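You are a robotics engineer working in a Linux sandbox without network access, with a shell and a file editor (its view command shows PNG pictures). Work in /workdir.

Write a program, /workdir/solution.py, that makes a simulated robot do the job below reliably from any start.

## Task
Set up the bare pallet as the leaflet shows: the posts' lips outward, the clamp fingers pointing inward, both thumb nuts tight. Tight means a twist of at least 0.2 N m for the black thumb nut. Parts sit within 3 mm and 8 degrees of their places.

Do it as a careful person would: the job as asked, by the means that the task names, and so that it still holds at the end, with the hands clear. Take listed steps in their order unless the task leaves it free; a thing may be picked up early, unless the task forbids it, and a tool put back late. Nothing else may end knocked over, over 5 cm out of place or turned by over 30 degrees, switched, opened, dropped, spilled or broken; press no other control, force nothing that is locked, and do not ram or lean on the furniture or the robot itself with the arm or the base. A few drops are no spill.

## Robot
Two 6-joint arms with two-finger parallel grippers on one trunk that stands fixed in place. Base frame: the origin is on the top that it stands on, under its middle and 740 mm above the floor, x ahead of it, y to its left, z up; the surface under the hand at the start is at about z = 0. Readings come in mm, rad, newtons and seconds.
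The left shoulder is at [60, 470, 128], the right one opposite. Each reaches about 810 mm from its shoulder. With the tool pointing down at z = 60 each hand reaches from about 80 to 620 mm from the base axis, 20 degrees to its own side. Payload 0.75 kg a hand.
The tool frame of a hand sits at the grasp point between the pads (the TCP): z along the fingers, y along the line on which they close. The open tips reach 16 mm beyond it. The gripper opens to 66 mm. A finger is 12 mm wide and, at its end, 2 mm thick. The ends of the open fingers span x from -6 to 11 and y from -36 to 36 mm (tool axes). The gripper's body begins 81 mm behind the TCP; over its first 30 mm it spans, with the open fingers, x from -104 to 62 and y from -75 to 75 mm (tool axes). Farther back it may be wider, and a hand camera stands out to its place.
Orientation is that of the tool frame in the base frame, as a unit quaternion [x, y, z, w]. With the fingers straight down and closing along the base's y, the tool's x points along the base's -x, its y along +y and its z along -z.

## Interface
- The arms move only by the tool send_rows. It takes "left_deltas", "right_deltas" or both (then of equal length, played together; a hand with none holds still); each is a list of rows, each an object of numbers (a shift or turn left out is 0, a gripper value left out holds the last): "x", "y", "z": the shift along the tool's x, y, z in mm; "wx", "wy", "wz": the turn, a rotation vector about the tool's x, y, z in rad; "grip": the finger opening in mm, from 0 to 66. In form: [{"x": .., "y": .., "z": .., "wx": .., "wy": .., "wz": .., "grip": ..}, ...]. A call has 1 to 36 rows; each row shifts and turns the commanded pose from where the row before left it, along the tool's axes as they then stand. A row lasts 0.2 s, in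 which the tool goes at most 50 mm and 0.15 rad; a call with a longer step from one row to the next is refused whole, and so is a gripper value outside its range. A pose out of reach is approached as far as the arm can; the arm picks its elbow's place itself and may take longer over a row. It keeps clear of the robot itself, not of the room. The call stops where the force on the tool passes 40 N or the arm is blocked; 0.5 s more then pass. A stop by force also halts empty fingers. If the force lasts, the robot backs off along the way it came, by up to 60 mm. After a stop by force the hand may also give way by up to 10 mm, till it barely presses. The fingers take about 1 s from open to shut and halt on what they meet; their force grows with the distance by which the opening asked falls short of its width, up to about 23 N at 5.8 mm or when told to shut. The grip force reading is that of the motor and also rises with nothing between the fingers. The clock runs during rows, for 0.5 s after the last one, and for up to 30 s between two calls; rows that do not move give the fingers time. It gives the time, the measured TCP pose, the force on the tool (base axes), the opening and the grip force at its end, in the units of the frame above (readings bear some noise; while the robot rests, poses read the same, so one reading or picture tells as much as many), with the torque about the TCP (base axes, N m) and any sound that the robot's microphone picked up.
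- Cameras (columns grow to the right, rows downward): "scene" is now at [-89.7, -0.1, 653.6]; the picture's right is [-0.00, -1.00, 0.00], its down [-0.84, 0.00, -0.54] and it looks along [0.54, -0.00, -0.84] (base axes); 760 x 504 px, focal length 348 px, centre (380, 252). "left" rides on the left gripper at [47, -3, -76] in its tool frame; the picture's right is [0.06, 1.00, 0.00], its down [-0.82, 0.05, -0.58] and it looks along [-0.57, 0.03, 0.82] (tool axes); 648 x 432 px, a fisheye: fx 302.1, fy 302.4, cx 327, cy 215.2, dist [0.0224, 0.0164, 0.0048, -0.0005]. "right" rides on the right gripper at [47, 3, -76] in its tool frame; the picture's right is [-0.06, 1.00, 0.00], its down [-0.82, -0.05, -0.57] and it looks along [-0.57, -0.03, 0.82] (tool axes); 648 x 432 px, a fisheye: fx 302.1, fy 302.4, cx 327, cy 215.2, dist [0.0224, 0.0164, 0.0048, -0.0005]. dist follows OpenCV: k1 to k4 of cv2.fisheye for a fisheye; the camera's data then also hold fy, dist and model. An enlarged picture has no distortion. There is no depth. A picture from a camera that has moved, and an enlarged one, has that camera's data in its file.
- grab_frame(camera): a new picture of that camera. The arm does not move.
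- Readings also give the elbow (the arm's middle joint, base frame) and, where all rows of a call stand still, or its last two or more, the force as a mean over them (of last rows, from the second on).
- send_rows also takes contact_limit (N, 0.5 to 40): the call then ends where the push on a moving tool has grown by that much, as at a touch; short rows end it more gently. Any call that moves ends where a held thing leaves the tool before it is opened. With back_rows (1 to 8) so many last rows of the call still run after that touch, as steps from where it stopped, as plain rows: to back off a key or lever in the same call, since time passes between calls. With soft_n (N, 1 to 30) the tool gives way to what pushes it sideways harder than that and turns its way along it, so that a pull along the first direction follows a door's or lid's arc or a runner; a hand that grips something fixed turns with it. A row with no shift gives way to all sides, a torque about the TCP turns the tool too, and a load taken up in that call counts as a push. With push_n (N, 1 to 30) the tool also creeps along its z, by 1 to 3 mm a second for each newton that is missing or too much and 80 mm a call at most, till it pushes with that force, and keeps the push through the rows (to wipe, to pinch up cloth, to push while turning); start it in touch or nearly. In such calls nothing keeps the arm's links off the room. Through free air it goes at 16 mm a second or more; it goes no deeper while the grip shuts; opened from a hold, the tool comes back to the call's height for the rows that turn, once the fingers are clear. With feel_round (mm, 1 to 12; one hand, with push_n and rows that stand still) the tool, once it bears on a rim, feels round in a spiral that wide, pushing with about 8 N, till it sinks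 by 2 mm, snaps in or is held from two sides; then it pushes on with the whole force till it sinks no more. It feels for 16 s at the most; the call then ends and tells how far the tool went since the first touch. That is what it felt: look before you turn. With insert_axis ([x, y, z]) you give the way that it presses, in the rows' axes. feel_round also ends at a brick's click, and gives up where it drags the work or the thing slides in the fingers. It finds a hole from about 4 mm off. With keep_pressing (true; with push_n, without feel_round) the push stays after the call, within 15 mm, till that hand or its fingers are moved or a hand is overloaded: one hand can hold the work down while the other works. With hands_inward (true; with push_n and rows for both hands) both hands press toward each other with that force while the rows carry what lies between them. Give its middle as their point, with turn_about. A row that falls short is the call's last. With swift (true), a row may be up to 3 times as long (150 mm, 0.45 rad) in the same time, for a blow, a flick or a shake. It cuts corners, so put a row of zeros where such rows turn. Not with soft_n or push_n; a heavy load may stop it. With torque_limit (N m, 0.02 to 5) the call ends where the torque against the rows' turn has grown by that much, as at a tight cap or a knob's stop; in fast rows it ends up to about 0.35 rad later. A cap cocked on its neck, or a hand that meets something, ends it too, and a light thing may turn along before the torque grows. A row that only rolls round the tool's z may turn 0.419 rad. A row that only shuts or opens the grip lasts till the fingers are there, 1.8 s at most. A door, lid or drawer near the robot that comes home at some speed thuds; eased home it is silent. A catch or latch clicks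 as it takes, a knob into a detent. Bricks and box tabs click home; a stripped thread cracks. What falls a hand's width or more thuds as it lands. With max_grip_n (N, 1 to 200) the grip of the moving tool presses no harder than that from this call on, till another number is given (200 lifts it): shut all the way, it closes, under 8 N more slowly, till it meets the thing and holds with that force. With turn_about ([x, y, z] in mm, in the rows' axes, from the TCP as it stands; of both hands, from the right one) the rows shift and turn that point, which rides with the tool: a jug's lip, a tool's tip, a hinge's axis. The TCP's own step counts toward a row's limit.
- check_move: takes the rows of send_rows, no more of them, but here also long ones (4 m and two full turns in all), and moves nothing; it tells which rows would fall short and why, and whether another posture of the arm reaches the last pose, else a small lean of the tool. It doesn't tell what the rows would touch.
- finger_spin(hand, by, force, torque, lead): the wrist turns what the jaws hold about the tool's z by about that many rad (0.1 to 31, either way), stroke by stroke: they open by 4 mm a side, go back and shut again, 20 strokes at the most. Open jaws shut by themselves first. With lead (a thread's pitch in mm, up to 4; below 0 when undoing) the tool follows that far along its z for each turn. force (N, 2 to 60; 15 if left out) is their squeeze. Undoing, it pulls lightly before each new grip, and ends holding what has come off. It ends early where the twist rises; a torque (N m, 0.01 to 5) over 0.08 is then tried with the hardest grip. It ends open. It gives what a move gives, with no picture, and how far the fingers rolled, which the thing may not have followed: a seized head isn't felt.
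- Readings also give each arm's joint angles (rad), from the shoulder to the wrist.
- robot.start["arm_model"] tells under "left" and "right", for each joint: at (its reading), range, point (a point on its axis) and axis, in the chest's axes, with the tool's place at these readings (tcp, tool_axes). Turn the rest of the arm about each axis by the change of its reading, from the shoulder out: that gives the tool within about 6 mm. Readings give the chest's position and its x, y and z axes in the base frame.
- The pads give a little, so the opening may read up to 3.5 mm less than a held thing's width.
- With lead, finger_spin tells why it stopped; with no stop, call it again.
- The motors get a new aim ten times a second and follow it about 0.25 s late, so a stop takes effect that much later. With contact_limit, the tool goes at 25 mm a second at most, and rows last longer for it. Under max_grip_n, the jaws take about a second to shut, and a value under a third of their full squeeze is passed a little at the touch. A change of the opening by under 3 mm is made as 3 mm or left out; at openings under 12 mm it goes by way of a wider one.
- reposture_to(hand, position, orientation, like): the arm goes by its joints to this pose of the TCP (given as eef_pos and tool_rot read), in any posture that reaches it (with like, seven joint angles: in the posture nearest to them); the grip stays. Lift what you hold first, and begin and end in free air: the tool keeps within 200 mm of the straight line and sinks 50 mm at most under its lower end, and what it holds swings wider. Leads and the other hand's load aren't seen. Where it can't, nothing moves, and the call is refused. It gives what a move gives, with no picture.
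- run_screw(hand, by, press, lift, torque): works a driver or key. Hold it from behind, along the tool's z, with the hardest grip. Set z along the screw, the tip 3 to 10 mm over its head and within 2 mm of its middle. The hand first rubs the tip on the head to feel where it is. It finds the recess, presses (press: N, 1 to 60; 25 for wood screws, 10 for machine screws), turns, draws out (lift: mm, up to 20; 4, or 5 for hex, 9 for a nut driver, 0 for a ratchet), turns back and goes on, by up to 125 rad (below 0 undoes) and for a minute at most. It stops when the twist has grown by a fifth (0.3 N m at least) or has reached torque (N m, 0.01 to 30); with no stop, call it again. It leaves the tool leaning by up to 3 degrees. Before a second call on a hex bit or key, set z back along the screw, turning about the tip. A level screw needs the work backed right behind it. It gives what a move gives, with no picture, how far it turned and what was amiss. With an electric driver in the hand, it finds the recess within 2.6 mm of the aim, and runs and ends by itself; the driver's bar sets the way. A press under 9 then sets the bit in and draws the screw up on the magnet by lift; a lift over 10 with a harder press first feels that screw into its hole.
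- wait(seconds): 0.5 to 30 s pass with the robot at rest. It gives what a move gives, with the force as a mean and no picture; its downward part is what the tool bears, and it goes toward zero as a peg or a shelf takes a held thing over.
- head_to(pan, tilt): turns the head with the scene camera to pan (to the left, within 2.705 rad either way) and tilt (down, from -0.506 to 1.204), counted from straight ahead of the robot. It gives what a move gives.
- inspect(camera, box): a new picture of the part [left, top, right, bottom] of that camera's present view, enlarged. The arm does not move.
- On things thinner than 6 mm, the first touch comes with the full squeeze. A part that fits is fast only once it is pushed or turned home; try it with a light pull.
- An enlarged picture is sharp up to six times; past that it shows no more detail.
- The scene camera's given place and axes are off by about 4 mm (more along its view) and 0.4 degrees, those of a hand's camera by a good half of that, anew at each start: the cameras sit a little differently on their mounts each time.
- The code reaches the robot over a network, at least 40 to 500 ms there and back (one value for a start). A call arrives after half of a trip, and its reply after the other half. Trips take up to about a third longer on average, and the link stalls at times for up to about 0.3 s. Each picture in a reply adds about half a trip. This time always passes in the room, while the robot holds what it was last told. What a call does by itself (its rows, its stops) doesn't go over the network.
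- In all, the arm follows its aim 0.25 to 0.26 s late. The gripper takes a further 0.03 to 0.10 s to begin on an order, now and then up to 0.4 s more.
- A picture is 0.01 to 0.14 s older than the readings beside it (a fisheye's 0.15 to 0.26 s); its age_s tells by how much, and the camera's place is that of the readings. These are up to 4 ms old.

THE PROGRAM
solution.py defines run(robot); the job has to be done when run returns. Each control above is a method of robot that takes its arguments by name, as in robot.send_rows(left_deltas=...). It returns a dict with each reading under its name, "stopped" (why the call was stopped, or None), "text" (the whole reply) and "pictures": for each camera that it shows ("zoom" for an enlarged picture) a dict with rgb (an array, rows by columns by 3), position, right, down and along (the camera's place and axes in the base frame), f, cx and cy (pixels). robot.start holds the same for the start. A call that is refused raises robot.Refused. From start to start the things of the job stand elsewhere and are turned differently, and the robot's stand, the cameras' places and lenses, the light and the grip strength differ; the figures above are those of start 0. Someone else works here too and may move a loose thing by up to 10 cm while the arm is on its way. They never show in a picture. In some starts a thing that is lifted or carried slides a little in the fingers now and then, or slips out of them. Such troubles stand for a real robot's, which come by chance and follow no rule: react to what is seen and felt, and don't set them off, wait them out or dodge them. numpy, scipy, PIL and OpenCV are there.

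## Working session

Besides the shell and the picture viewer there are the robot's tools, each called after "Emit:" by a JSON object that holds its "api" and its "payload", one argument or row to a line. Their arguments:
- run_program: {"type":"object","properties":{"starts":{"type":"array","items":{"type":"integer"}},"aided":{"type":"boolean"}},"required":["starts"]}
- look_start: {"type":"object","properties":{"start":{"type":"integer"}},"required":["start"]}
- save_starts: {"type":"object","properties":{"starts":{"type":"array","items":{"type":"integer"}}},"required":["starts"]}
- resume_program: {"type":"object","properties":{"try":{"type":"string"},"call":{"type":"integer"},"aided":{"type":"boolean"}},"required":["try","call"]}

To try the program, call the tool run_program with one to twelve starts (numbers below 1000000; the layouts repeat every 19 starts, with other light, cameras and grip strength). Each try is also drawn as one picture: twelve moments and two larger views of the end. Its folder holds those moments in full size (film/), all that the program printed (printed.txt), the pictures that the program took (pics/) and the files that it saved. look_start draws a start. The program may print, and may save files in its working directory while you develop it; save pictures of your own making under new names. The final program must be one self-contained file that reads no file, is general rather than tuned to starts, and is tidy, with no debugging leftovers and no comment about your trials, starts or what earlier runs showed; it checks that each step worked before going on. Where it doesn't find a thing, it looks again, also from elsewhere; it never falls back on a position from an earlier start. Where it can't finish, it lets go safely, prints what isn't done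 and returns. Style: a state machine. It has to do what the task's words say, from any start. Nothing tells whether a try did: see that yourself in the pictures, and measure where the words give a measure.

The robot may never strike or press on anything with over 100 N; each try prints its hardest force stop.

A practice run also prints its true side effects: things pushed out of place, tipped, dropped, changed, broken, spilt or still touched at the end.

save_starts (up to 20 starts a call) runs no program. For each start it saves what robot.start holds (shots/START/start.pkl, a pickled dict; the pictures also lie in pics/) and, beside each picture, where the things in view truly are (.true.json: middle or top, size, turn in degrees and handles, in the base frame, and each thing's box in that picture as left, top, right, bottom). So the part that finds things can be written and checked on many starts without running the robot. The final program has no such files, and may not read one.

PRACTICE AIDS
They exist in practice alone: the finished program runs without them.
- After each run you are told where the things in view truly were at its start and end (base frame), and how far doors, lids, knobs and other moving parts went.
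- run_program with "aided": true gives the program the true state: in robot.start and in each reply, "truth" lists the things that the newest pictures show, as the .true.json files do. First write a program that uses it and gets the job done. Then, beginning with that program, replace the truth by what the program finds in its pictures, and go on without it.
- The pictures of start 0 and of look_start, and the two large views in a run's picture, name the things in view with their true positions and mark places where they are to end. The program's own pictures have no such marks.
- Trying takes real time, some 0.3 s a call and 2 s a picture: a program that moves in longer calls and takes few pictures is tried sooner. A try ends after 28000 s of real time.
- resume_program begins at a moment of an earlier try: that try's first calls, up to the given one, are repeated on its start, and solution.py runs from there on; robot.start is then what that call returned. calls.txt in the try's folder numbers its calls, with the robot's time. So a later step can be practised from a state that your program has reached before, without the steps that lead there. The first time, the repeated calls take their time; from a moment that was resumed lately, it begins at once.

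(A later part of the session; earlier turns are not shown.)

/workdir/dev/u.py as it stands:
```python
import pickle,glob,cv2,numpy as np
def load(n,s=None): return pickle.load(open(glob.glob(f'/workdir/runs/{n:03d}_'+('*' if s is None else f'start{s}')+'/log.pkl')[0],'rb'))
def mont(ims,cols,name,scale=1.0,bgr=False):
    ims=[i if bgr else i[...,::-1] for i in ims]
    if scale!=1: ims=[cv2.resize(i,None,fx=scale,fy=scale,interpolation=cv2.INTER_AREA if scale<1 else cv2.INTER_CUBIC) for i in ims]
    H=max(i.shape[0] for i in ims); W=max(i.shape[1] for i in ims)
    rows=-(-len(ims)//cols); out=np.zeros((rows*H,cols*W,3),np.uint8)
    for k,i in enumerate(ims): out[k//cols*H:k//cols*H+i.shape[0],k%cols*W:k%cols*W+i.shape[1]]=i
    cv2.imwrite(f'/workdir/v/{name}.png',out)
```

```bash
cd /workdir; ls; wc -l src/*.py dev/*.py; cat src/p0_head.py src/p1_shapes.py
```

```text
dev
pics
runs
shots
solution.py
src
start0
v
   96 src/p0_head.py
  228 src/p1_shapes.py
  204 src/p2_vision.py
  252 src/p3_arm.py
   65 dev/a1.py
   24 dev/a2.py
   28 dev/a3.py
   11 dev/a4.py
   31 dev/a5.py
   23 dev/a6.py
   17 dev/a7.py
   40 dev/a8.py
   38 dev/a9.py
   47 dev/b1.py
   16 dev/b2.py
   15 dev/b3.py
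   23 dev/e1.py
   29 dev/e10.py
   11 dev/e11.py
   33 dev/e2.py
   14 dev/e3.py
   16 dev/e4.py
   24 dev/e5.py
   24 dev/e6.py
   16 dev/e7.py
   26 dev/e8.py
   11 dev/e9.py
   19 dev/lib.py
    9 dev/u.py
   65 dev/x_base.py
   19 dev/xv.py
   61 dev/y_base.py
 1535 total
"""Sets up the fixture pallet as its leaflet shows.

The pallet is the reference for everything: the head camera and both arms are calibrated
against its outline and holes, and parts are located by fitting their shapes to edges in the
pictures. A state machine (class Job) takes each part through find, plan, pick, fit and check.
Lengths are in mm and angles in rad; poses are 4 x 4 matrices in the base frame.
"""
import functools
import math
from dataclasses import dataclass, field
from enum import Enum, auto

import cv2
import numpy as np
from scipy.spatial.transform import Rotation

DEG = math.pi / 180
UP = np.array([0.0, 0.0, 1.0])
norm = np.linalg.norm
inv = np.linalg.inv


# ------------------------------------------------------------------ poses

def rot(vector):
    return Rotation.from_rotvec(np.array(vector, float)).as_matrix()


def rotvec(matrix):
    return Rotation.from_matrix(matrix).as_rotvec()


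def rot_x(a):
    c, s = math.cos(a), math.sin(a)
    return np.array([[1.0, 0, 0], [0, c, -s], [0, s, c]])


def rot_y(a):
    c, s = math.cos(a), math.sin(a)
    return np.array([[c, 0, s], [0, 1.0, 0], [-s, 0, c]])


def rot_z(a):
    c, s = math.cos(a), math.sin(a)
    return np.array([[c, -s, 0], [s, c, 0], [0, 0, 1.0]])


def pose(rotation=None, place=(0, 0, 0)):
    T = np.eye(4)
    T[:3, 3] = place
    if rotation is not None:
        T[:3, :3] = rotation
    return T


def apply(T, points):
    return np.asarray(points, float) @ T[:3, :3].T + T[:3, 3]


def shifted(T, by):
    return pose(T[:3, :3], T[:3, 3] + by)


def lifted(T, height):
    return shifted(T, UP * height)


def displaced(T, twist, pivot):
    """T turned by twist[:3] about the pivot, then shifted by twist[3:]."""
    R = rot(twist[:3])
    return pose(R @ T[:3, :3], R @ (T[:3, 3] - pivot) + pivot + twist[3:])


def twist_between(A, B, pivot):
    """The twist about the pivot that takes pose A to pose B."""
    D = B @ inv(A)
    return np.r_[rotvec(D[:3, :3]), apply(D, pivot) - pivot]


def unit(v):
    return v / (norm(v, axis=-1, keepdims=True) + 1e-12)


def angle_between(a, b):
    return math.acos(np.clip(unit(a) @ unit(b), -1, 1))


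def wrapped(a):
    return (a + math.pi) % (2 * math.pi) - math.pi


def spread(turn, shift):
    """Covariance of a twist from standard deviations (one number or three for each half)."""
    return np.diag(np.r_[np.broadcast_to(turn, 3), np.broadcast_to(shift, 3)] ** 2.0)


# ------------------------------------------------------------------ shapes

GREY = np.full(3, 1 / 3)
CONTRAST = {                      # weights of R, G, B under which a material stands out
    'blue': np.array([-0.8, -0.2, 1.0]), 'green': np.array([-0.8, 1.3, -0.5]),
    'red': np.array([0.8, -0.4, -0.4]), 'brass': np.array([0.8, 0.2, -1.0]),
    'black': -GREY, 'slate': -GREY, 'white': GREY, 'metal': None}
COLOURS = ('blue', 'green', 'red', 'brass')


def along(a, b, step):
    """Evenly spaced points on a straight edge, and its direction."""
    n = max(1, round(norm(b - a) / step))
    return a + np.outer((np.arange(n) + 0.5) / n, b - a), np.tile(unit(b - a), (n, 1))


def ring(radius, z, centre=(0, 0), sides=40):
    a = np.arange(sides) * 2 * math.pi / sides
    return np.c_[centre[0] + radius * np.cos(a), centre[1] + radius * np.sin(a), np.full(sides, z)]


def oblong(x0, x1, y0, y1, z):
    return np.array([[x0, y0, z], [x1, y0, z], [x1, y1, z], [x0, y1, z]], float)


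class Solid:
    """A convex piece between two anticlockwise outlines, with samples of its edges."""

    def __init__(self, low, high, material, step=2.0):
        self.material, self.corners, self.count = material, np.vstack([low, high]), len(low)
        sides = unit(np.cross(np.roll(low, -1, 0) - low, high - low))
        self.normals = np.vstack([sides, UP, -UP])
        self.offsets = np.r_[(sides * low).sum(1), high[0, 2], -low[0, 2]]
        self.middle = self.corners.mean(0)
        self.radius = norm(self.corners - self.middle, axis=1).max()
        self.round = self.count > 8
        rows = []
        for i in range(self.count):
            j = (i + 1) % self.count
            for a, b, other, sharp in ((low[i], low[j], -UP, 1), (high[i], high[j], UP, 1),
                                       (low[i], high[i], sides[i - 1], not self.round)):
                points, tangents = along(a, b, step)
                rows.append(np.c_[points, tangents, np.tile(np.r_[sides[i], other, sharp], (len(points), 1))])
        self.samples = np.vstack(rows)

    def crossed(self, eye, points, grow=0.0):
        """Where the rays from the eye through the points enter this piece (1 at the point; else inf)."""
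        rays = points - eye
        entry = np.full(len(points), np.inf)
        near = norm(np.cross(unit(rays), self.middle - eye), axis=1) < self.radius + 2 * abs(grow)
        if near.any():
            slope = rays[near] @ self.normals.T
            slope[abs(slope) < 1e-9] = 1e-9
            at = (self.offsets + grow - self.normals @ eye) / slope
            first = np.where(slope < 0, at, 0).max(1)
            last = np.where(slope > 0, at, np.inf).min(1)
            entry[near] = np.where(first < last, first, np.inf)
        return entry

    def distance(self, points):
        """About how far the points lie outside the piece (negative inside)."""
        depth = points @ self.normals.T - self.offsets
        if self.round:
            depth = np.c_[depth[:, :-2].max(1), depth[:, -2:]]
        return norm(np.maximum(depth, 0), axis=1) + np.minimum(depth.max(1), 0)


def box(x0, x1, y0, y1, z0, z1, material, step=2.0):
    return Solid(oblong(x0, x1, y0, y1, z0), oblong(x0, x1, y0, y1, z1), material, step)


def drum(radius, z0, z1, material, top=None, centre=(0, 0)):
    return Solid(ring(radius, z0, centre), ring(top or radius, z1, centre), material)


def mark(outline, facing=1, dark_inside=True, step=2.0):
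    """Samples of a flat light-to-dark edge: point, tangent, way to the dark side, face normal."""
    rows = []
    for a, b in zip(outline, np.roll(outline, -1, 0)):
        points, tangents = along(a, b, step)
        dark = np.cross(UP, tangents) * (1 if dark_inside else -1)
        rows.append(np.c_[points, tangents, dark, np.tile(UP * facing, (len(points), 1))])
    return np.vstack(rows)


def bore(radius, z, facing=1, centre=(0, 0)):
    return mark(ring(radius, z, centre, 20), facing)


@dataclass
class Edges:
    """Edge samples in a shape's frame, as seen from one place."""
    points: np.ndarray
    tangents: np.ndarray
    outward: np.ndarray
    weights: np.ndarray           # colour weights under which the picture steps at the edge
    signed: np.ndarray            # whether it must step down going outward
    faint: np.ndarray             # whether the step may be too weak to show

    def __getitem__(self, keep):
        return Edges(*(a[keep] for a in vars(self).values()))

    def __len__(self):
        return len(self.points)


class Shape:
    """Convex pieces and flat marks. Edges of the pieces are used only if they are 'outlined'."""

    def __init__(self, solids, marks=(), outlined=True):
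        self.solids, self.outlined = solids, outlined
        self.marks = np.vstack(marks) if len(marks) else np.zeros((0, 12))
        self.corners = np.vstack([s.corners for s in solids])
        self.middle = (self.corners.min(0) + self.corners.max(0)) / 2
        self.radius = norm(self.corners - self.middle, axis=1).max()

    def distance(self, points):
        return np.min([s.distance(points) for s in self.solids], 0)

    def edges(self, eye):
        m = self.marks[((eye - self.marks[:, :3]) * self.marks[:, 9:]).sum(1) > 0]
        for solid in self.solids:
            m = m[solid.crossed(eye, m[:, :3] + 0.3 * m[:, 9:], 0.05) > 1]
        n = len(m)
        groups = [(m[:, :3], m[:, 3:6], m[:, 6:9], np.tile(GREY, (n, 1)), np.ones(n, bool), np.zeros(n, bool))]
        if self.outlined:
            groups += [self._edges_of(solid, eye) for solid in self.solids]
        return Edges(*(np.concatenate(column) for column in zip(*groups)))

    def _edges_of(self, solid, eye):
        s = solid.samples
        sight = unit(eye - s[:, :3])
        one, two = (sight * s[:, 6:9]).sum(1) > 0, (sight * s[:, 9:12]).sum(1) > 0
        keep = (one != two) | (one & (s[:, 12] > 0))
        s, contour, sight = s[keep], (one != two)[keep], sight[keep]
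        points, tangents = s[:, :3], s[:, 3:6]
        across = unit(np.cross(tangents, sight))
        outward = across * np.sign((across * (s[:, 6:9] + s[:, 9:12])).sum(1) + 1e-9)[:, None]
        own = CONTRAST[solid.material]
        signed = contour & (own is not None)
        weights = np.where(signed[:, None], GREY if own is None else own, GREY)
        seen = np.ones(len(s), bool)
        for other in self.solids:
            if other is solid:
                continue
            gap = (other.crossed(eye, points, -0.05) - 1) * norm(eye - points, axis=1)
            seen &= gap > -0.05
            backed = contour & np.isfinite(other.crossed(eye, points + 0.8 * outward))
            if other.material == solid.material or solid.material == 'metal':
                signed[backed], weights[backed] = False, GREY
            if other.material == solid.material or solid.round:
                inner = other.distance(points + 0.4 * unit(s[:, 6:9] + s[:, 9:12])) < 0.36
                seen &= ~(inner & ~contour)
            if solid.material == 'black' and other.material == 'red':
                weights[backed] = -CONTRAST['red']
        return tuple(a[seen] for a in (points, tangents, outward, weights, signed, ~signed))


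def post(height, material):
    return Shape([Solid(oblong(-5, 5, -5, 5, -16), oblong(-7, 7, -7, 7, -14), material),
                  box(-7, 7, -7, 7, -14, 0, material), box(-12.95, 12.95, -12.95, 12.95, 0, height, material),
                  box(4.1, 12.95, -12.95, 12.95, height, height + 13.9, material)])


PALLET_TOP = 32.0
STUD_TOP, GUIDE_TOP = 62.0, 47.0
STUD_U, STUD_V, GUIDE_V = 5.0, 60.0, 79.0


def pallet_shape():
    """Origin on the top's middle line, x toward the round end."""
    arc = np.linspace(-math.pi / 2, math.pi / 2, 25)
    outline = np.vstack([[[-145, 90, 0], [-145, -90, 0]], np.c_[135 + 90 * np.cos(arc), 90 * np.sin(arc), 0 * arc]])
    solids = [Solid(outline - [0, 0, PALLET_TOP], outline, 'white', 50)]
    marks = [mark(outline, dark_inside=False, step=6), mark(oblong(160.3, 200, -9.9, 9.9, 0), step=4)]
    marks += [bore(6.13, 0, centre=(u, 0)) for u in (-55, 65)]
    for side in (-1, 1):
        solids += [drum(4, 0, STUD_TOP, 'metal', centre=(STUD_U, side * STUD_V)),
                   drum(2.5, 0, GUIDE_TOP, 'metal', centre=(STUD_U, side * GUIDE_V))]
        marks += [bore(4.08, 0, centre=(u, side * 58)) for u in (-60, 60)]
        marks += [mark(oblong(u - 7.3, u + 7.3, side * 52 - 7.3, side * 52 + 7.3, 0), step=2.5) for u in (-120, 115)]
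    return Shape(solids, marks, outlined=False)


def finger_piece(side, opening, back, front, step=50.0):
    """A piece of a gripper finger between two sections (x from, x to, inner y, outer y, z)."""
    def section(x0, x1, inner, outer, z):
        return oblong(x0, x1, *sorted((side * (opening / 2 + inner), side * (opening / 2 + outer))), z)
    return Solid(section(*back), section(*front), 'black', step)


FINGER_END = (-0.9, 9.2, -0.1, 1.7, 16)


def fingertips(opening):
    shape = Shape([finger_piece(side, opening, (-10.1, 13.5, 2.4, 15, -10), FINGER_END, 1.5) for side in (-1, 1)])
    for solid in shape.solids:
        solid.samples = solid.samples[solid.samples[:, 2] > -9] * np.r_[np.ones(12), 0]
    return shape


@functools.lru_cache(maxsize=None)
def _fingers(opening):
    sections = [(-15, 16, 7, 32, -81), (-15, 30, 6, 32, -64), (-17, 24, 4, 30, -44),
                (-10.1, 13.5, 1.5, 15, -10), FINGER_END]
    return Shape([finger_piece(side, opening, *pair) for side in (-1, 1) for pair in zip(sections, sections[1:])])


def fingers(opening):
    """Both gripper fingers in the tool frame."""
    return _fingers(round(opening))


SHAPES = {
    'rest pad': Shape([drum(4.8, -16, -14.5, 'metal', top=6), drum(6, -14.5, 0, 'metal'), drum(14, 0, 18, 'metal'),
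                       drum(14, 18, 24, 'black'), drum(14, 24, 26, 'black', top=12)]),
    'locating pin': Shape([drum(4, -16, 0, 'brass'), drum(7.5, 0, 26, 'brass'), drum(4, 26, 41, 'brass'),
                           drum(4, 41, 48, 'brass', top=1.5)]),
    'tall post': post(44, 'blue'),
    'short post': post(26, 'green'),
    'spacer sleeve': Shape([drum(10, 0, 36, 'metal')], [bore(4.55, 36), bore(4.55, 0, -1)]),
    'clamp finger': Shape([box(-26.85, 32, -10.85, 10.85, 0, 12, 'red'), box(32, 41.5, -10.5, 10.5, 0.6, 11.4, 'black')],
                          [bore(r, z, f, (x, 0)) for r, x in ((4.93, 0), (3.5, -19)) for z, f in ((12, 1), (0, -1))]),
    'thumb nut': Shape([drum(8, 0, 3, 'black'), drum(13.9, 3, 15, 'black')], [bore(4.37, 15), bore(4.37, 0, -1)]),
}
PALLET = pallet_shape()
```

```bash
cd /workdir; cat src/p2_vision.py
```

```text
# ------------------------------------------------------------------ fitting shapes to pictures

class View:
    """A picture with its lens; 'pose' is the best estimate of the camera's pose."""

    def __init__(self, picture):
        self.rgb = picture['rgb']
        u, _, vt = np.linalg.svd(np.array([picture['right'], picture['down'], picture['along']]).T)
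        self.read = pose(u @ vt, picture['position'])
        self.pose = self.read
        self.focal = np.array([picture['f'], picture.get('fy', picture['f'])])
        self.centre = np.array([picture['cx'], picture['cy']]) - 0.5
        self.bend = picture.get('dist')
        self.size = np.array(self.rgb.shape[1::-1])
        self.image = cv2.GaussianBlur(self.rgb.astype(np.float32), (0, 0), 0.8)
        self.blockers = []        # (shape, pose) of the robot's own parts in the picture
        self._slopes = None

    @property
    def eye(self):
        return self.pose[:3, 3]

    def _bent(self, angle):
        a2, k = angle * angle, self.bend
        return 1 + a2 * (k[0] + a2 * (k[1] + a2 * (k[2] + a2 * k[3])))

    def project(self, points):
        p = (np.atleast_2d(points) - self.eye) @ self.pose[:3, :3]
        if self.bend is None:
            return p[:, :2] / np.maximum(p[:, 2:], 1e-3) * self.focal + self.centre
        r = norm(p[:, :2], axis=1) + 1e-9
        angle = np.minimum(np.arctan2(r, p[:, 2]), 1.5)
        return p[:, :2] * (angle * self._bent(angle) / r)[:, None] * self.focal + self.centre

    def rays(self, pixels):
        m = (np.atleast_2d(pixels) - self.centre) / self.focal
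        if self.bend is None:
            return unit(np.c_[m, np.ones(len(m))]) @ self.pose[:3, :3].T
        r = norm(m, axis=1) + 1e-9
        angle = r
        for _ in range(10):
            angle = r / self._bent(angle)
        return np.c_[m * (np.sin(angle) / r)[:, None], np.cos(angle)] @ self.pose[:3, :3].T

    def at_height(self, pixels, z):
        rays = self.rays(pixels)
        return self.eye + rays * ((z - self.eye[2]) / np.minimum(rays[:, 2], -1e-3))[:, None]

    def shows(self, pixels, margin=3):
        inside = ((pixels >= margin) & (pixels < self.size - 1 - margin)).all(-1)
        return inside if self.bend is None else inside & (norm(pixels - self.centre, axis=-1) < 335)

    def scale(self, point):
        """Pixels to a mm at that point."""
        return self.focal[0] / norm(point - self.eye)

    def colours(self, pixels):
        pixels = pixels.astype(np.float32)
        return cv2.remap(self.image, pixels[..., 0], pixels[..., 1], cv2.INTER_CUBIC, borderMode=cv2.BORDER_REPLICATE)

    @property
    def slopes(self):
        if self._slopes is None:
            smooth = cv2.GaussianBlur(self.image, (0, 0), 1.3)
            self._slopes = np.concatenate([cv2.Sobel(smooth, cv2.CV_32F, *d) / 8 for d in ((1, 0), (0, 1))], 2)
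        return self._slopes


@dataclass
class Fit:
    pose: np.ndarray
    information: np.ndarray       # about the twist round the pivot, from the pictures alone
    share: float                  # of the clear edges that should show, the share that does
    faint_share: float            # the same for the faint edges
    count: int                    # samples that lie on an edge in the picture


def visible_edges(shape, T, view, others=()):
    """The shape's edges that the view should show past the other (shape, pose) pairs."""
    edges = shape.edges(apply(inv(T), view.eye))
    points = apply(T, edges.points)
    keep = view.shows(view.project(points))
    dark = edges.signed & (edges.weights.sum(1) < -0.5) | edges.faint
    for other, U in (*others, *view.blockers):
        back = inv(U)
        eye, local = apply(back, view.eye), apply(back, points)
        if not (norm(np.cross(unit(local - eye), other.middle - eye), axis=1) < other.radius + 2).any():
            continue
        for solid in other.solids:
            if solid.material == 'white':
                keep &= (solid.crossed(eye, local, -1.0) > 1)
                continue
            entry = solid.crossed(eye, local, 0.6)
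            keep &= (entry > 1) & ~(dark & np.isfinite(entry) & (solid.material == 'black'))
    return edges[keep]


def outline_in(view, T, edges):
    """Pixels of the edge samples, and the outward normals in the picture."""
    pixels = view.project(apply(T, edges.points))
    tangents = unit(view.project(apply(T, edges.points + 0.2 * edges.tangents)) - pixels)
    normals = np.c_[-tangents[:, 1], tangents[:, 0]]
    outward = view.project(apply(T, edges.points + 0.2 * edges.outward)) - pixels
    return pixels, normals * np.where((normals * outward).sum(1) < 0, -1, 1)[:, None]


def find_steps(view, pixels, normals, edges, reach):
    """How far along each normal the picture steps as that edge should, and whether it does."""
    way = np.arange(-reach - 1.0, reach + 1.01, 0.5)
    profile = (view.colours(pixels[:, None] + way[None, :, None] * normals[:, None]) * edges.weights[:, None]).sum(2)
    step = profile[:, :-2] - profile[:, 2:]
    step = np.where(edges.signed[:, None], step, abs(step))
    way = way[1:-1]
    peak = np.zeros(step.shape, bool)
    peak[:, 1:-1] = (step[:, 1:-1] >= step[:, :-2]) & (step[:, 1:-1] > step[:, 2:])
    rank = np.sqrt(np.maximum(step, 0)) * peak * np.exp(-0.5 * (way / reach) ** 2)
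    best, row = rank.argmax(1).clip(1, len(way) - 2), np.arange(len(pixels))
    before, at, after = (step[row, best + k] for k in (-1, 0, 1))
    offset = way[best] + 0.25 * (before - after) / np.minimum(before - 2 * at + after, -1e-6)
    return offset, np.where(peak[row, best], at, 0)


def pixel_motion(view, points, pivot):
    """How the points' pixels move with a twist about the pivot (n x 2 x 6)."""
    base = view.project(points)
    by_shift = np.stack([(view.project(points + 0.05 * e) - base) / 0.05 for e in np.eye(3)], 2)
    by_turn = np.cross((points - pivot)[:, None], by_shift)
    return np.concatenate([by_turn, by_shift], 2)


def best_shift(view, T, edges, reach, stride=1.5):
    """The shift in pixels at which the edges agree best with the picture, and how well (0 to 1)."""
    if len(edges) < 8:
        return np.zeros(2), 0.0
    edges = edges[::max(1, len(edges) // 110)]
    pixels, normals = outline_in(view, T, edges)
    way = np.arange(-math.ceil(reach / stride), math.ceil(reach / stride) + 1) * stride
    shifts = np.stack(np.meshgrid(way, way), -1).reshape(-1, 2)
    shifts = shifts[norm(shifts, axis=1) <= reach + stride / 2]
    at = np.rint(pixels[:, None] + shifts).astype(int).clip(0, view.size - 1)
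    weights = np.c_[edges.weights * normals[:, :1], edges.weights * normals[:, 1:]].astype(np.float32)
    step = -np.einsum('nsk,nk->ns', view.slopes[at[..., 1], at[..., 0]], weights)
    step = np.where(edges.signed[:, None], step, abs(step))
    worth = np.where(edges.faint, 0.5, 1.0)
    score = worth @ (np.maximum(step, 0) / (abs(step) + np.where(edges.faint, 2.0, 4.0)[:, None])) / worth.sum()
    return shifts[score.argmax()], float(score.max())


def slid(view, T, edges, shift, pivot, covariance):
    """The likeliest pose whose outline lies by that shift from the outline at T."""
    J = pixel_motion(view, apply(T, edges.points.mean(0, keepdims=True)), pivot)[0]
    return displaced(T, covariance @ J.T @ np.linalg.solve(J @ covariance @ J.T + 0.1 * np.eye(2), shift), pivot)


def fit_shape(shape, views, expected, covariance, start=None, others=(), pivot=None, reach=5.0):
    """Fits the shape's pose to the edges in the views, given an expected pose and its spread."""
    T = expected if start is None else start
    pivot = apply(expected, shape.middle) if pivot is None else pivot
    prior = inv(covariance)
    information, tally = np.zeros((6, 6)), np.zeros((2, 2))
    reaches = [r for r in (12.0, 8.0, 5.0, 3.5) if r <= reach] + [2.5, 2.0, 1.5]
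    for index, r in enumerate(reaches):
        if index % 2 == 0:
            visible = [visible_edges(shape, T, view, others) for view in views]
        rows, offsets, trust, tally = [], [], [], np.zeros((2, 2))
        for view, edges in zip(views, visible):
            if not len(edges):
                continue
            pixels, normals = outline_in(view, T, edges)
            offset, step = find_steps(view, pixels, normals, edges, r)
            found = step > np.where(edges.faint, 2.5, 3.5)
            for faint in (0, 1):
                kind = edges.faint == faint
                tally[faint] += (found & kind & (abs(offset) < 1.2)).sum(), kind.sum()
            J = np.einsum('ni,nij->nj', normals, pixel_motion(view, apply(T, edges.points), pivot))
            rows.append(J[found])
            offsets.append(offset[found])
            trust.append((np.minimum(step / 10, 1) * np.where(edges.faint, 0.5, 1.0))[found])
        if not rows:
            break
        J, offset, trust = np.vstack(rows), np.concatenate(offsets), np.concatenate(trust)
        away, change = twist_between(expected, T, pivot), np.zeros(6)
        for _ in range(4):
            weight = trust / (1 + ((offset - J @ change) / (0.3 * r)) ** 2)
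            information = J.T @ (J * weight[:, None])
            change = np.linalg.solve(information + prior, J.T @ (weight * offset) - prior @ away)
        T = displaced(T, change, pivot)
    shares = tally[:, 0] / np.maximum(tally[:, 1], 1)
    return Fit(T, information, shares[0], shares[1], int(tally[:, 0].sum()))


def search_shape(shape, view, expected, covariance, reach, turns=(0.0,), others=(), pivot=None):
    """Like fit_shape, but first tries shifts of up to 'reach' pixels and turns about the vertical."""
    pivot = apply(expected, shape.middle) if pivot is None else pivot
    best, start = -1.0, expected
    for turn in turns:
        T = displaced(expected, np.r_[0, 0, turn, 0, 0, 0], pivot)
        edges = visible_edges(shape, T, view, others)
        shift, score = best_shift(view, T, edges, reach)
        if score > max(best, 0):
            best, start = score, slid(view, T, edges, shift, pivot, covariance)
    return fit_shape(shape, [view], expected, covariance, start, others, pivot)
```

```bash
cd /workdir; cat src/p3_arm.py
```

```text
# ------------------------------------------------------------------ the robot

UPPER_ARM, FOREARM, HAND_LENGTH = 305.94, 300.0, 199.7
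ELBOW_BEND = math.atan2(60, 300)
JOINTS_LOW = np.array([-2.6, -1.7, ELBOW_BEND + 0.22, -2.6, 0.25, -2.95])
JOINTS_HIGH = np.array([2.6, 1.2, 2.95, 2.6, 2.17, 2.95])
JOINTS_USUAL = np.array([0.8, 0.4, 1.1, 0.0, 1.5, 0.0])
FRICTION = np.array([4.0, 12.0, 8.0, 4.0, 5.0, 4.5]) / 1000     # how far a joint trails its aim
DITHER = np.array([6.0, 15.0, -12.0, 5.0, 7.0, 6.0]) / 1000
SAG = np.array([0.0, 7.0, 0.0, 0.0, 0.0, 0.0]) / 1000           # how far it rests off its aim
WIDE_OPEN = 66.0
BENCH_MIDDLE = np.array([350.0, 0.0, 30.0])
ERROR_SPREAD = np.r_[np.array([0.7, 0.6, 0.7, 2, 2, 2]) * DEG, np.full(6, 0.1 * DEG),
                     np.full(3, 0.2 * DEG), np.full(3, 3.0), np.full(3, 0.25 * DEG), np.full(3, 1.5)]


class Stopped(Exception):
    """A move ended early, or was refused."""


class Rig:
    """The link to the robot, with its latest readings."""

    def __init__(self, robot):
        self.robot, self.readings = robot, dict(robot.start)
        self.arms = [Arm(self, 'left'), Arm(self, 'right')]

    def call(self, control, **arguments):
        try:
            reply = getattr(self.robot, control)(**arguments)
        except self.robot.Refused as refusal:
            raise Stopped(f'{control} was refused: {refusal}') from refusal
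        self.readings.update(reply)
        return reply

    def picture(self, camera, window=None):
        if window is None:
            return View(self.call('grab_frame', camera=camera)['pictures'][camera])
        return View(self.call('inspect', camera=camera, box=[round(float(b)) for b in window])['pictures']['zoom'])


class Arm:
    """One arm: its kinematics, what is known of its errors, and its moves.

    Joints are given as the motors read them. The errors (joint offsets and gains, a shift of the
    base and one of the hand) turn them into the hand's true pose; a Kalman filter learns them.
    """

    def __init__(self, rig, name):
        self.rig, self.name = rig, name
        self.side = 1 if name == 'left' else -1
        self.shoulder = np.add(rig.readings['chest position'], rig.readings['arm_model'][name]['point'][1])
        self.errors, self.doubt = np.zeros(24), np.diag(ERROR_SPREAD ** 2)
        self.lens = rig.picture(name)
        self.joints = self.inverse(self.read_pose())
        self.aim = self.forward(self.joints - SAG)
        self.read_mount = self.mount = inv(self.read_pose()) @ self.lens.read
        self.settled = False

    def reading(self, what):
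        return self.rig.readings[f'{self.name}_{what}']

    def read_pose(self):
        return pose(Rotation.from_quat(self.reading('tool_rot')).as_matrix(), self.reading('eef_pos'))

    @property
    def opening(self):
        return self.reading('opening')

    # ---- kinematics

    def elbow(self, q):
        return self.shoulder + rot_z(-self.side * q[0]) @ rot_y(q[1] + ELBOW_BEND)[:, 2] * UPPER_ARM

    def forward(self, q):
        R = rot_z(-self.side * q[0]) @ rot_y(q[1] + q[2])
        wrist = self.elbow(q) + R[:, 2] * FOREARM
        R = R @ rot_z(-self.side * q[3]) @ rot_y(q[4]) @ rot_z(-self.side * q[5])
        return pose(R, wrist + R[:, 2] * HAND_LENGTH)

    def inverse(self, T):
        w = T[:3, 3] - HAND_LENGTH * T[:3, 2] - self.shoulder
        heading = math.atan2(w[1], w[0])
        bend = math.acos(max(-1.0, min(1.0, (w @ w - UPPER_ARM ** 2 - FOREARM ** 2) / (2 * UPPER_ARM * FOREARM))))
        lean = (math.atan2(math.hypot(w[0], w[1]), w[2])
                - math.atan2(FOREARM * math.sin(bend), UPPER_ARM + FOREARM * math.cos(bend)))
        M = (rot_z(heading) @ rot_y(lean + bend)).T @ T[:3, :3]
        return np.array([-self.side * heading, lean - ELBOW_BEND, bend + ELBOW_BEND,
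                         -self.side * math.atan2(M[1, 2], M[0, 2]), math.acos(max(-1.0, min(1.0, M[2, 2]))),
                         -self.side * math.atan2(M[2, 1], -M[2, 0])])

    def pose_at(self, q, errors=None):
        e = self.errors if errors is None else errors
        T = self.forward(q + e[:6] + e[6:12] * (q - JOINTS_USUAL)) @ pose(rot(e[18:21]), e[21:])
        return displaced(T, e[12:18], BENCH_MIDDLE)

    def joints_for(self, T):
        e = self.errors
        q = self.inverse(inv(displaced(np.eye(4), e[12:18], BENCH_MIDDLE)) @ T @ inv(pose(rot(e[18:21]), e[21:])))
        q = (q - e[:6] + e[6:12] * JOINTS_USUAL) / (1 + e[6:12])
        return np.r_[q[:5], wrapped(q[5])]

    @property
    def pose(self):
        return self.pose_at(self.joints)

    # ---- seeing

    def look(self, at=None, span=0.0):
        """A picture from the hand's camera; with 'at', an enlarged one of 'span' mm round that point."""
        window = None
        if at is not None:
            self.lens.pose = self.pose @ self.mount
            half = np.clip(self.lens.scale(at) * span / 2, 45, 180)
            middle = self.lens.project(at)[0].clip(half, self.lens.size - half)
            window = np.r_[middle - half, middle + half]
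        view = self.rig.picture(self.name, window)
        self._take_joints(self.inverse(view.read @ inv(self.read_mount)))
        self.place_view(view)
        return view

    def place_view(self, view):
        view.pose = self.pose @ self.mount
        view.blockers = [(fingers(self.opening + 2), self.pose)]

    def _take_joints(self, q):
        self.joints = q
        if self.settled:
            self.aim = self.forward(q - SAG)

    def find_fingertips(self):
        """Learns where the camera sits on the hand from the open fingers' outline."""
        view = self.look(apply(self.pose, [0, 0, 5]), 82)
        view.pose, view.blockers = self.read_mount, []
        shape, loose = fingertips(self.opening), spread(0.01 * DEG, 3.0)
        fit = search_shape(shape, view, np.eye(4), loose, 50)
        fit = fit_shape(shape, [view], np.eye(4), loose, fit.pose, reach=12)
        if fit.share > 0.6:
            self.mount = inv(fit.pose) @ self.read_mount
        return fit.share > 0.6

    def sensitivity(self):
        """How the hand's twist about its grasp point depends on each of the errors."""
        T, steps = self.pose, np.diag(ERROR_SPREAD / 100)
        return np.stack([twist_between(T, self.pose_at(self.joints, self.errors + step), T[:3, 3]) / step.sum()
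                         for step in steps], 1)

    def calibrate(self, view, pallet, others):
        """Learns from where the pallet shows in the view. Tells whether it showed clearly."""
        for _ in range(3):
            H, pivot = self.sensitivity(), self.pose[:3, 3]
            expected = H @ self.doubt @ H.T + H[:, :6] @ H[:, :6].T * 0.0005 ** 2 + spread(0.04 * DEG, 0.2)
            turn, shift = (math.sqrt(np.trace(part)) for part in (expected[:3, :3], expected[3:, 3:]))
            start, rough = pallet, shift > 4
            if rough:
                turns = np.linspace(-2, 2, 7) * turn / 1.7
                start = search_shape(PALLET, view, pallet, expected, 35, turns, others, pivot).pose
            reach = 12 if rough else 4 + shift * view.scale(pivot)
            fit = fit_shape(PALLET, [view], pallet, 4 * expected, start, others, pivot, reach)
            twist = twist_between(fit.pose, pallet, pivot)
            surprise = twist @ np.linalg.solve(expected, twist)
            if fit.count < (120 if rough else 25) or fit.share < 0.62 or surprise > 150:
                return False
            self.errors = self.errors + self.doubt @ H.T @ np.linalg.solve(expected, twist)
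            if norm(twist[:3]) < 0.7 * DEG:
                break
            self.place_view(view)
        weight = 4 * fit.information @ inv(expected @ (4 * fit.information) + np.eye(6))
        self.doubt = self.doubt - self.doubt @ H.T @ weight @ H @ self.doubt
        self._take_joints(self.joints_for(pallet @ inv(fit.pose) @ view.pose @ inv(self.mount)))
        self.place_view(view)
        return True

    # ---- moving

    def _rows(self, aims):
        rows = []
        for aim in aims:
            step = inv(self.aim) @ aim
            turn = rotvec(step[:3, :3])
            count = 1 + int(max(norm(step[:3, 3]) / 49, norm(turn) / 0.148))
            for k in range(count):
                shift = rot(-turn * k / count) @ step[:3, 3] / count
                rows.append(dict(zip(('x', 'y', 'z', 'wx', 'wy', 'wz'), np.r_[shift, turn / count].tolist())))
            self.aim = aim
        return rows

    def use(self, control, **arguments):
        """Calls a control that moves this arm by its own rules."""
        try:
            return self.rig.call(control, **arguments)
        finally:
            self.aim, self.settled = self.read_pose(), False
            self.joints = self.inverse(self.aim)

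    def send(self, path, grip=None, **options):
        """Plays the joint aims of the path, one a row."""
        rows = self._rows([self.forward(q - SAG) for q in path])
        if grip is not None:
            rows[0]['grip'] = float(grip)
        aim = self.aim
        for first in range(0, len(rows), 36):
            reply = self.use('send_rows', **{f'{self.name}_deltas': rows[first:first + 36]}, **options)
            if reply['stopped']:
                raise Stopped(reply['stopped'])
        self.aim = aim
        self.doubt[:6, :6] += np.eye(6) * (0.015 * DEG) ** 2
        return reply

    def joint_line(self, a, b, pace):
        """Joints from a to b, easing in and out, at up to 'pace' mm a row."""
        probes = [self.forward(a + (b - a) * k / 4) for k in range(5)]
        length = max(max(norm(B[:3, 3] - A[:3, 3]) / pace, norm(rotvec(A[:3, :3].T @ B[:3, :3])) / 0.14)
                     for A, B in zip(probes, probes[1:]))
        share = np.linspace(0, 1, 3 + int(5 * length))[1:]
        return list(a + np.outer(share - 0.25 * np.sin(2 * math.pi * share) / (2 * math.pi), b - a))

    def straight_line(self, a, T, pace):
        """Joints that take the hand straight from where joints a put it to T."""
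        A = self.pose_at(a)
        twist = twist_between(A, T, A[:3, 3])
        count = 1 + int(max(norm(twist[3:]) / pace, norm(twist[:3]) / (0.006 * pace)))
        return [self.joints_for(displaced(A, twist * (k + 1) / count, A[:3, 3])) for k in range(count)]

    def follow(self, path, dither=0.0, grip=None, **options):
        """Follows the joints of the path, leading each by its friction.

        With dither, the joints then swing ever less about the last place, which frees them from
        their friction and leaves the hand there within a fraction of a millimetre.
        """
        steps = np.diff([self.joints, *path], axis=0)
        aims = [q + FRICTION * np.tanh(step / 0.001) for q, step in zip(path, steps)]
        if dither:
            sizes = np.linspace(dither, 0.4, 6 + 2 * round(2 * dither))
            aims += [path[-1] + DITHER * size * (-1) ** k for k, size in enumerate(sizes)] + [path[-1]]
        reply = self.send(aims + aims[-1:] * (2 if dither else 3), grip, **options)
        if dither:
            self.settled = True
            self._take_joints(self.joints)
        return reply

    def glide(self, T, pace=12.0, dither=0.0, grip=None, **options):
        return self.follow(self.straight_line(self.joints, T, pace), dither, grip, **options)

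    def set_grip(self, opening, **options):
        aim, settled = self.aim, self.settled
        reply = self.use('send_rows', **{f'{self.name}_deltas': [{'grip': float(opening)}]}, **options)
        if not reply['stopped']:
            self.aim, self.settled = aim, settled
        return reply
```

```bash
cd /workdir; cat dev/y_base.py dev/lib.py dev/mk.sh
```

```text
# ---- experiment helpers
import pickle, time
np.set_printoptions(precision=2, suppress=True, linewidth=160)
LOG=[]
def down(p,yaw=0,tilt=0): return pose(rot_z(yaw*DEG)@rot_y(math.pi+tilt*DEG),p)
def note(tag,**k): LOG.append(dict(tag=tag,**k))
def keep(tag,view,**k):
    note(tag,view=dict(rgb=view.rgb,pose=view.pose,read=view.read,focal=view.focal,centre=view.centre,bend=view.bend),**k)
def save(): pickle.dump(LOG,open('log.pkl','wb'))
def goj(a,T,pace=42,dither=0,grip=None): return a.follow(a.joint_line(a.joints,a.joints_for(T),pace),dither,grip)
def off(a,T):
    t=twist_between(T,a.pose,T[:3,3]); return np.r_[t[3:],t[:3]/DEG]
PAL={0:(390,10),6:(340,-40),10:(390,10),13:(390,10)}
def setup(robot,names=('left','right')):
    rig=Rig(robot); truth=robot.start['truth']
    P=[t for t in truth if 'pallet' in t['name']]
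    px,py=P[0]['centre'][:2] if P else (390,10)
    W=pose(rot_z(-math.pi/2),(px,py+40,PALLET_TOP))
    for a in rig.arms:
        a.glide(lifted(a.pose,max(0,220-a.pose[2,3])),30); goj(a,down((330,470*a.side,220)))
    for a in rig.arms:
        if a.name not in names: continue
        s=a.side
        print(a.name,'tips',a.find_fingertips(),(a.mount-a.read_mount)[:3,3])
        for p,yaw,tilt in [((px-90,py+40+60*s,170),0,0),((px-20,py+40+40*s,170),-90*s,0),((px,py+40+80*s,170),-170*s,0),((px-40,py+40,150),-60*s,-25)]:
            goj(a,down(p,yaw,tilt)); v=a.look(); before=a.pose; ok=a.calibrate(v,W,()); print(' cal',ok,off(a,before))
        goj(a,down((330,470*s,220)))
    return rig,W,truth
NAME={'tall corner post':'tall post','short corner post':'short post','black thumb nut':'thumb nut'}
def truth_pose(t):
    k=NAME.get(t['name'],t['name']); sh=SHAPES[k]; R=rot_z((t['yaw']+(180 if 'post' in k else 270 if 'finger' in k else 0))*DEG)
    return pose(R,np.array(t['centre'])-R@sh.middle)
def find(truth,k): return [truth_pose(t) for t in truth if NAME.get(t['name'],t['name'])==k and not t['tilt']]
def see(a,sh,T,cov,reach=14,tag='see'):
    v=a.look(apply(T,sh.middle),2.6*sh.radius); f=search_shape(sh,v,T,cov,reach); f=fit_shape(sh,[v],T,cov,f.pose,reach=8); keep(tag,v,T=f.pose,shape=[k for k in SHAPES if SHAPES[k] is sh][0],hand=a.pose,opening=a.opening); return f
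def d6(A,B,pivot=None):
    t=twist_between(A,B,A[:3,3] if pivot is None else pivot); return np.r_[t[3:],t[:3]/DEG]
def pick(a,k,T,G,W):
    """G: part pose -> hand pose"""
    sh=SHAPES[k]; cov=spread([.3*DEG,.3*DEG,4*DEG],[3,3,1])
    goj(a,lifted(G(T),90),grip=66); a.glide(lifted(G(T),45),20,dither=2)
    f=see(a,sh,T,cov,40); print(' hover',d6(T,f.pose),round(f.share,2)); T=f.pose
    a.glide(G(T),12,dither=2); f=see(a,sh,T,cov); print(' at',d6(T,f.pose),round(f.share,2),'off',d6(G(f.pose),a.pose)); T=f.pose
    if norm(d6(G(T),a.pose)[:3])>1.8: a.glide(G(T),dither=2); f=see(a,sh,T,cov); T=f.pose; print(' again off',d6(G(T),a.pose))
    H=inv(a.pose)@T
    r=a.set_grip(0); print(' grip',a.opening,a.reading('finger_force'),r['stopped'])
    a.glide(lifted(a.pose,30),6); a.glide(lifted(a.pose,95),20)
    f=see(a,sh,a.pose@H,spread(3*DEG,2),20,'held'); H2=inv(a.pose)@f.pose; print(' held',d6(H,H2),round(f.share,2),a.opening,'H',H2[:3,3])
    return H2
def align(a,k,H,goal,W,others=(),tries=4):
    sh=SHAPES[k]; tip=[0,0,sh.corners[:,2].min()]
    goj(a,lifted(goal@inv(H),45)); a.glide(lifted(goal@inv(H),20),dither=2); a.calibrate(a.look(),W,others)
    a.glide(goal@inv(H),14,dither=2)
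    for i in range(tries):
        f=see(a,sh,a.pose@H,spread(1.5*DEG,1),8,'align'); H=inv(a.pose)@f.pose
        v=a.look(); b=a.pose; ok=a.calibrate(v,W,[*others,(sh,a.pose@H)]); keep('pallet',v,W=W)
        e=d6(goal,a.pose@H,apply(goal,tip)); print(' align',ok,d6(b,a.pose)[:3],'err',e,round(f.share,2))
        if norm(e[:2])<1.2 or i==tries-1: break
        a.glide(goal@inv(H),dither=2)
    return H
import glob as _g
for _f in sorted(_g.glob('/workdir/src/p[0-9]*.py')): exec(compile(open(_f).read(),_f,'exec'),globals())
from u import *
np.set_printoptions(precision=2, suppress=True, linewidth=170)
def overlay(view,items,scale=3,pad=12,crop=True,others=(),gain=1.0,size=None):
    E=[(visible_edges(s,T,view,others),T) for s,T in items]; P=[view.project(apply(T,e.points)) if len(e) else np.zeros((0,2)) for e,T in E]
    A=np.vstack(P)
    lo,hi=np.zeros(2,int),view.size
    if crop and len(A): lo=np.maximum(A.min(0)-pad,0).astype(int); hi=np.minimum(A.max(0)+pad,view.size).astype(int)
    if size: scale=size/max(hi-lo)
    im=cv2.resize(np.clip(view.rgb[lo[1]:hi[1],lo[0]:hi[0]]*gain,0,255).astype('u1'),None,fx=scale,fy=scale,interpolation=cv2.INTER_CUBIC)
    for (e,T),p in zip(E,P):
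        for q,f in zip((p-lo+.5)*scale-.5,e.faint): cv2.circle(im,(int(q[0]*16),int(q[1]*16)),14,(0,255,255) if f else (255,0,255),-1,cv2.LINE_AA,4)
    return im

def mkview(d):
    p=dict(rgb=d['rgb'],right=d['read'][:3,0],down=d['read'][:3,1],along=d['read'][:3,2],position=d['read'][:3,3],f=d['focal'][0],fy=d['focal'][1],cx=d['centre'][0]+.5,cy=d['centre'][1]+.5)
    if d['bend'] is not None: p['dist']=d['bend']
    v=View(p); v.pose=d['pose']; return v
#!/bin/bash
# mk.sh file... : library + given dev files -> solution.py
cd /workdir/dev; cat ../src/p[0-9]*.py "$@" > ../solution.py; python3 -m py_compile ../solution.py && wc -l ../solution.py; rm -rf ../__pycache__
```

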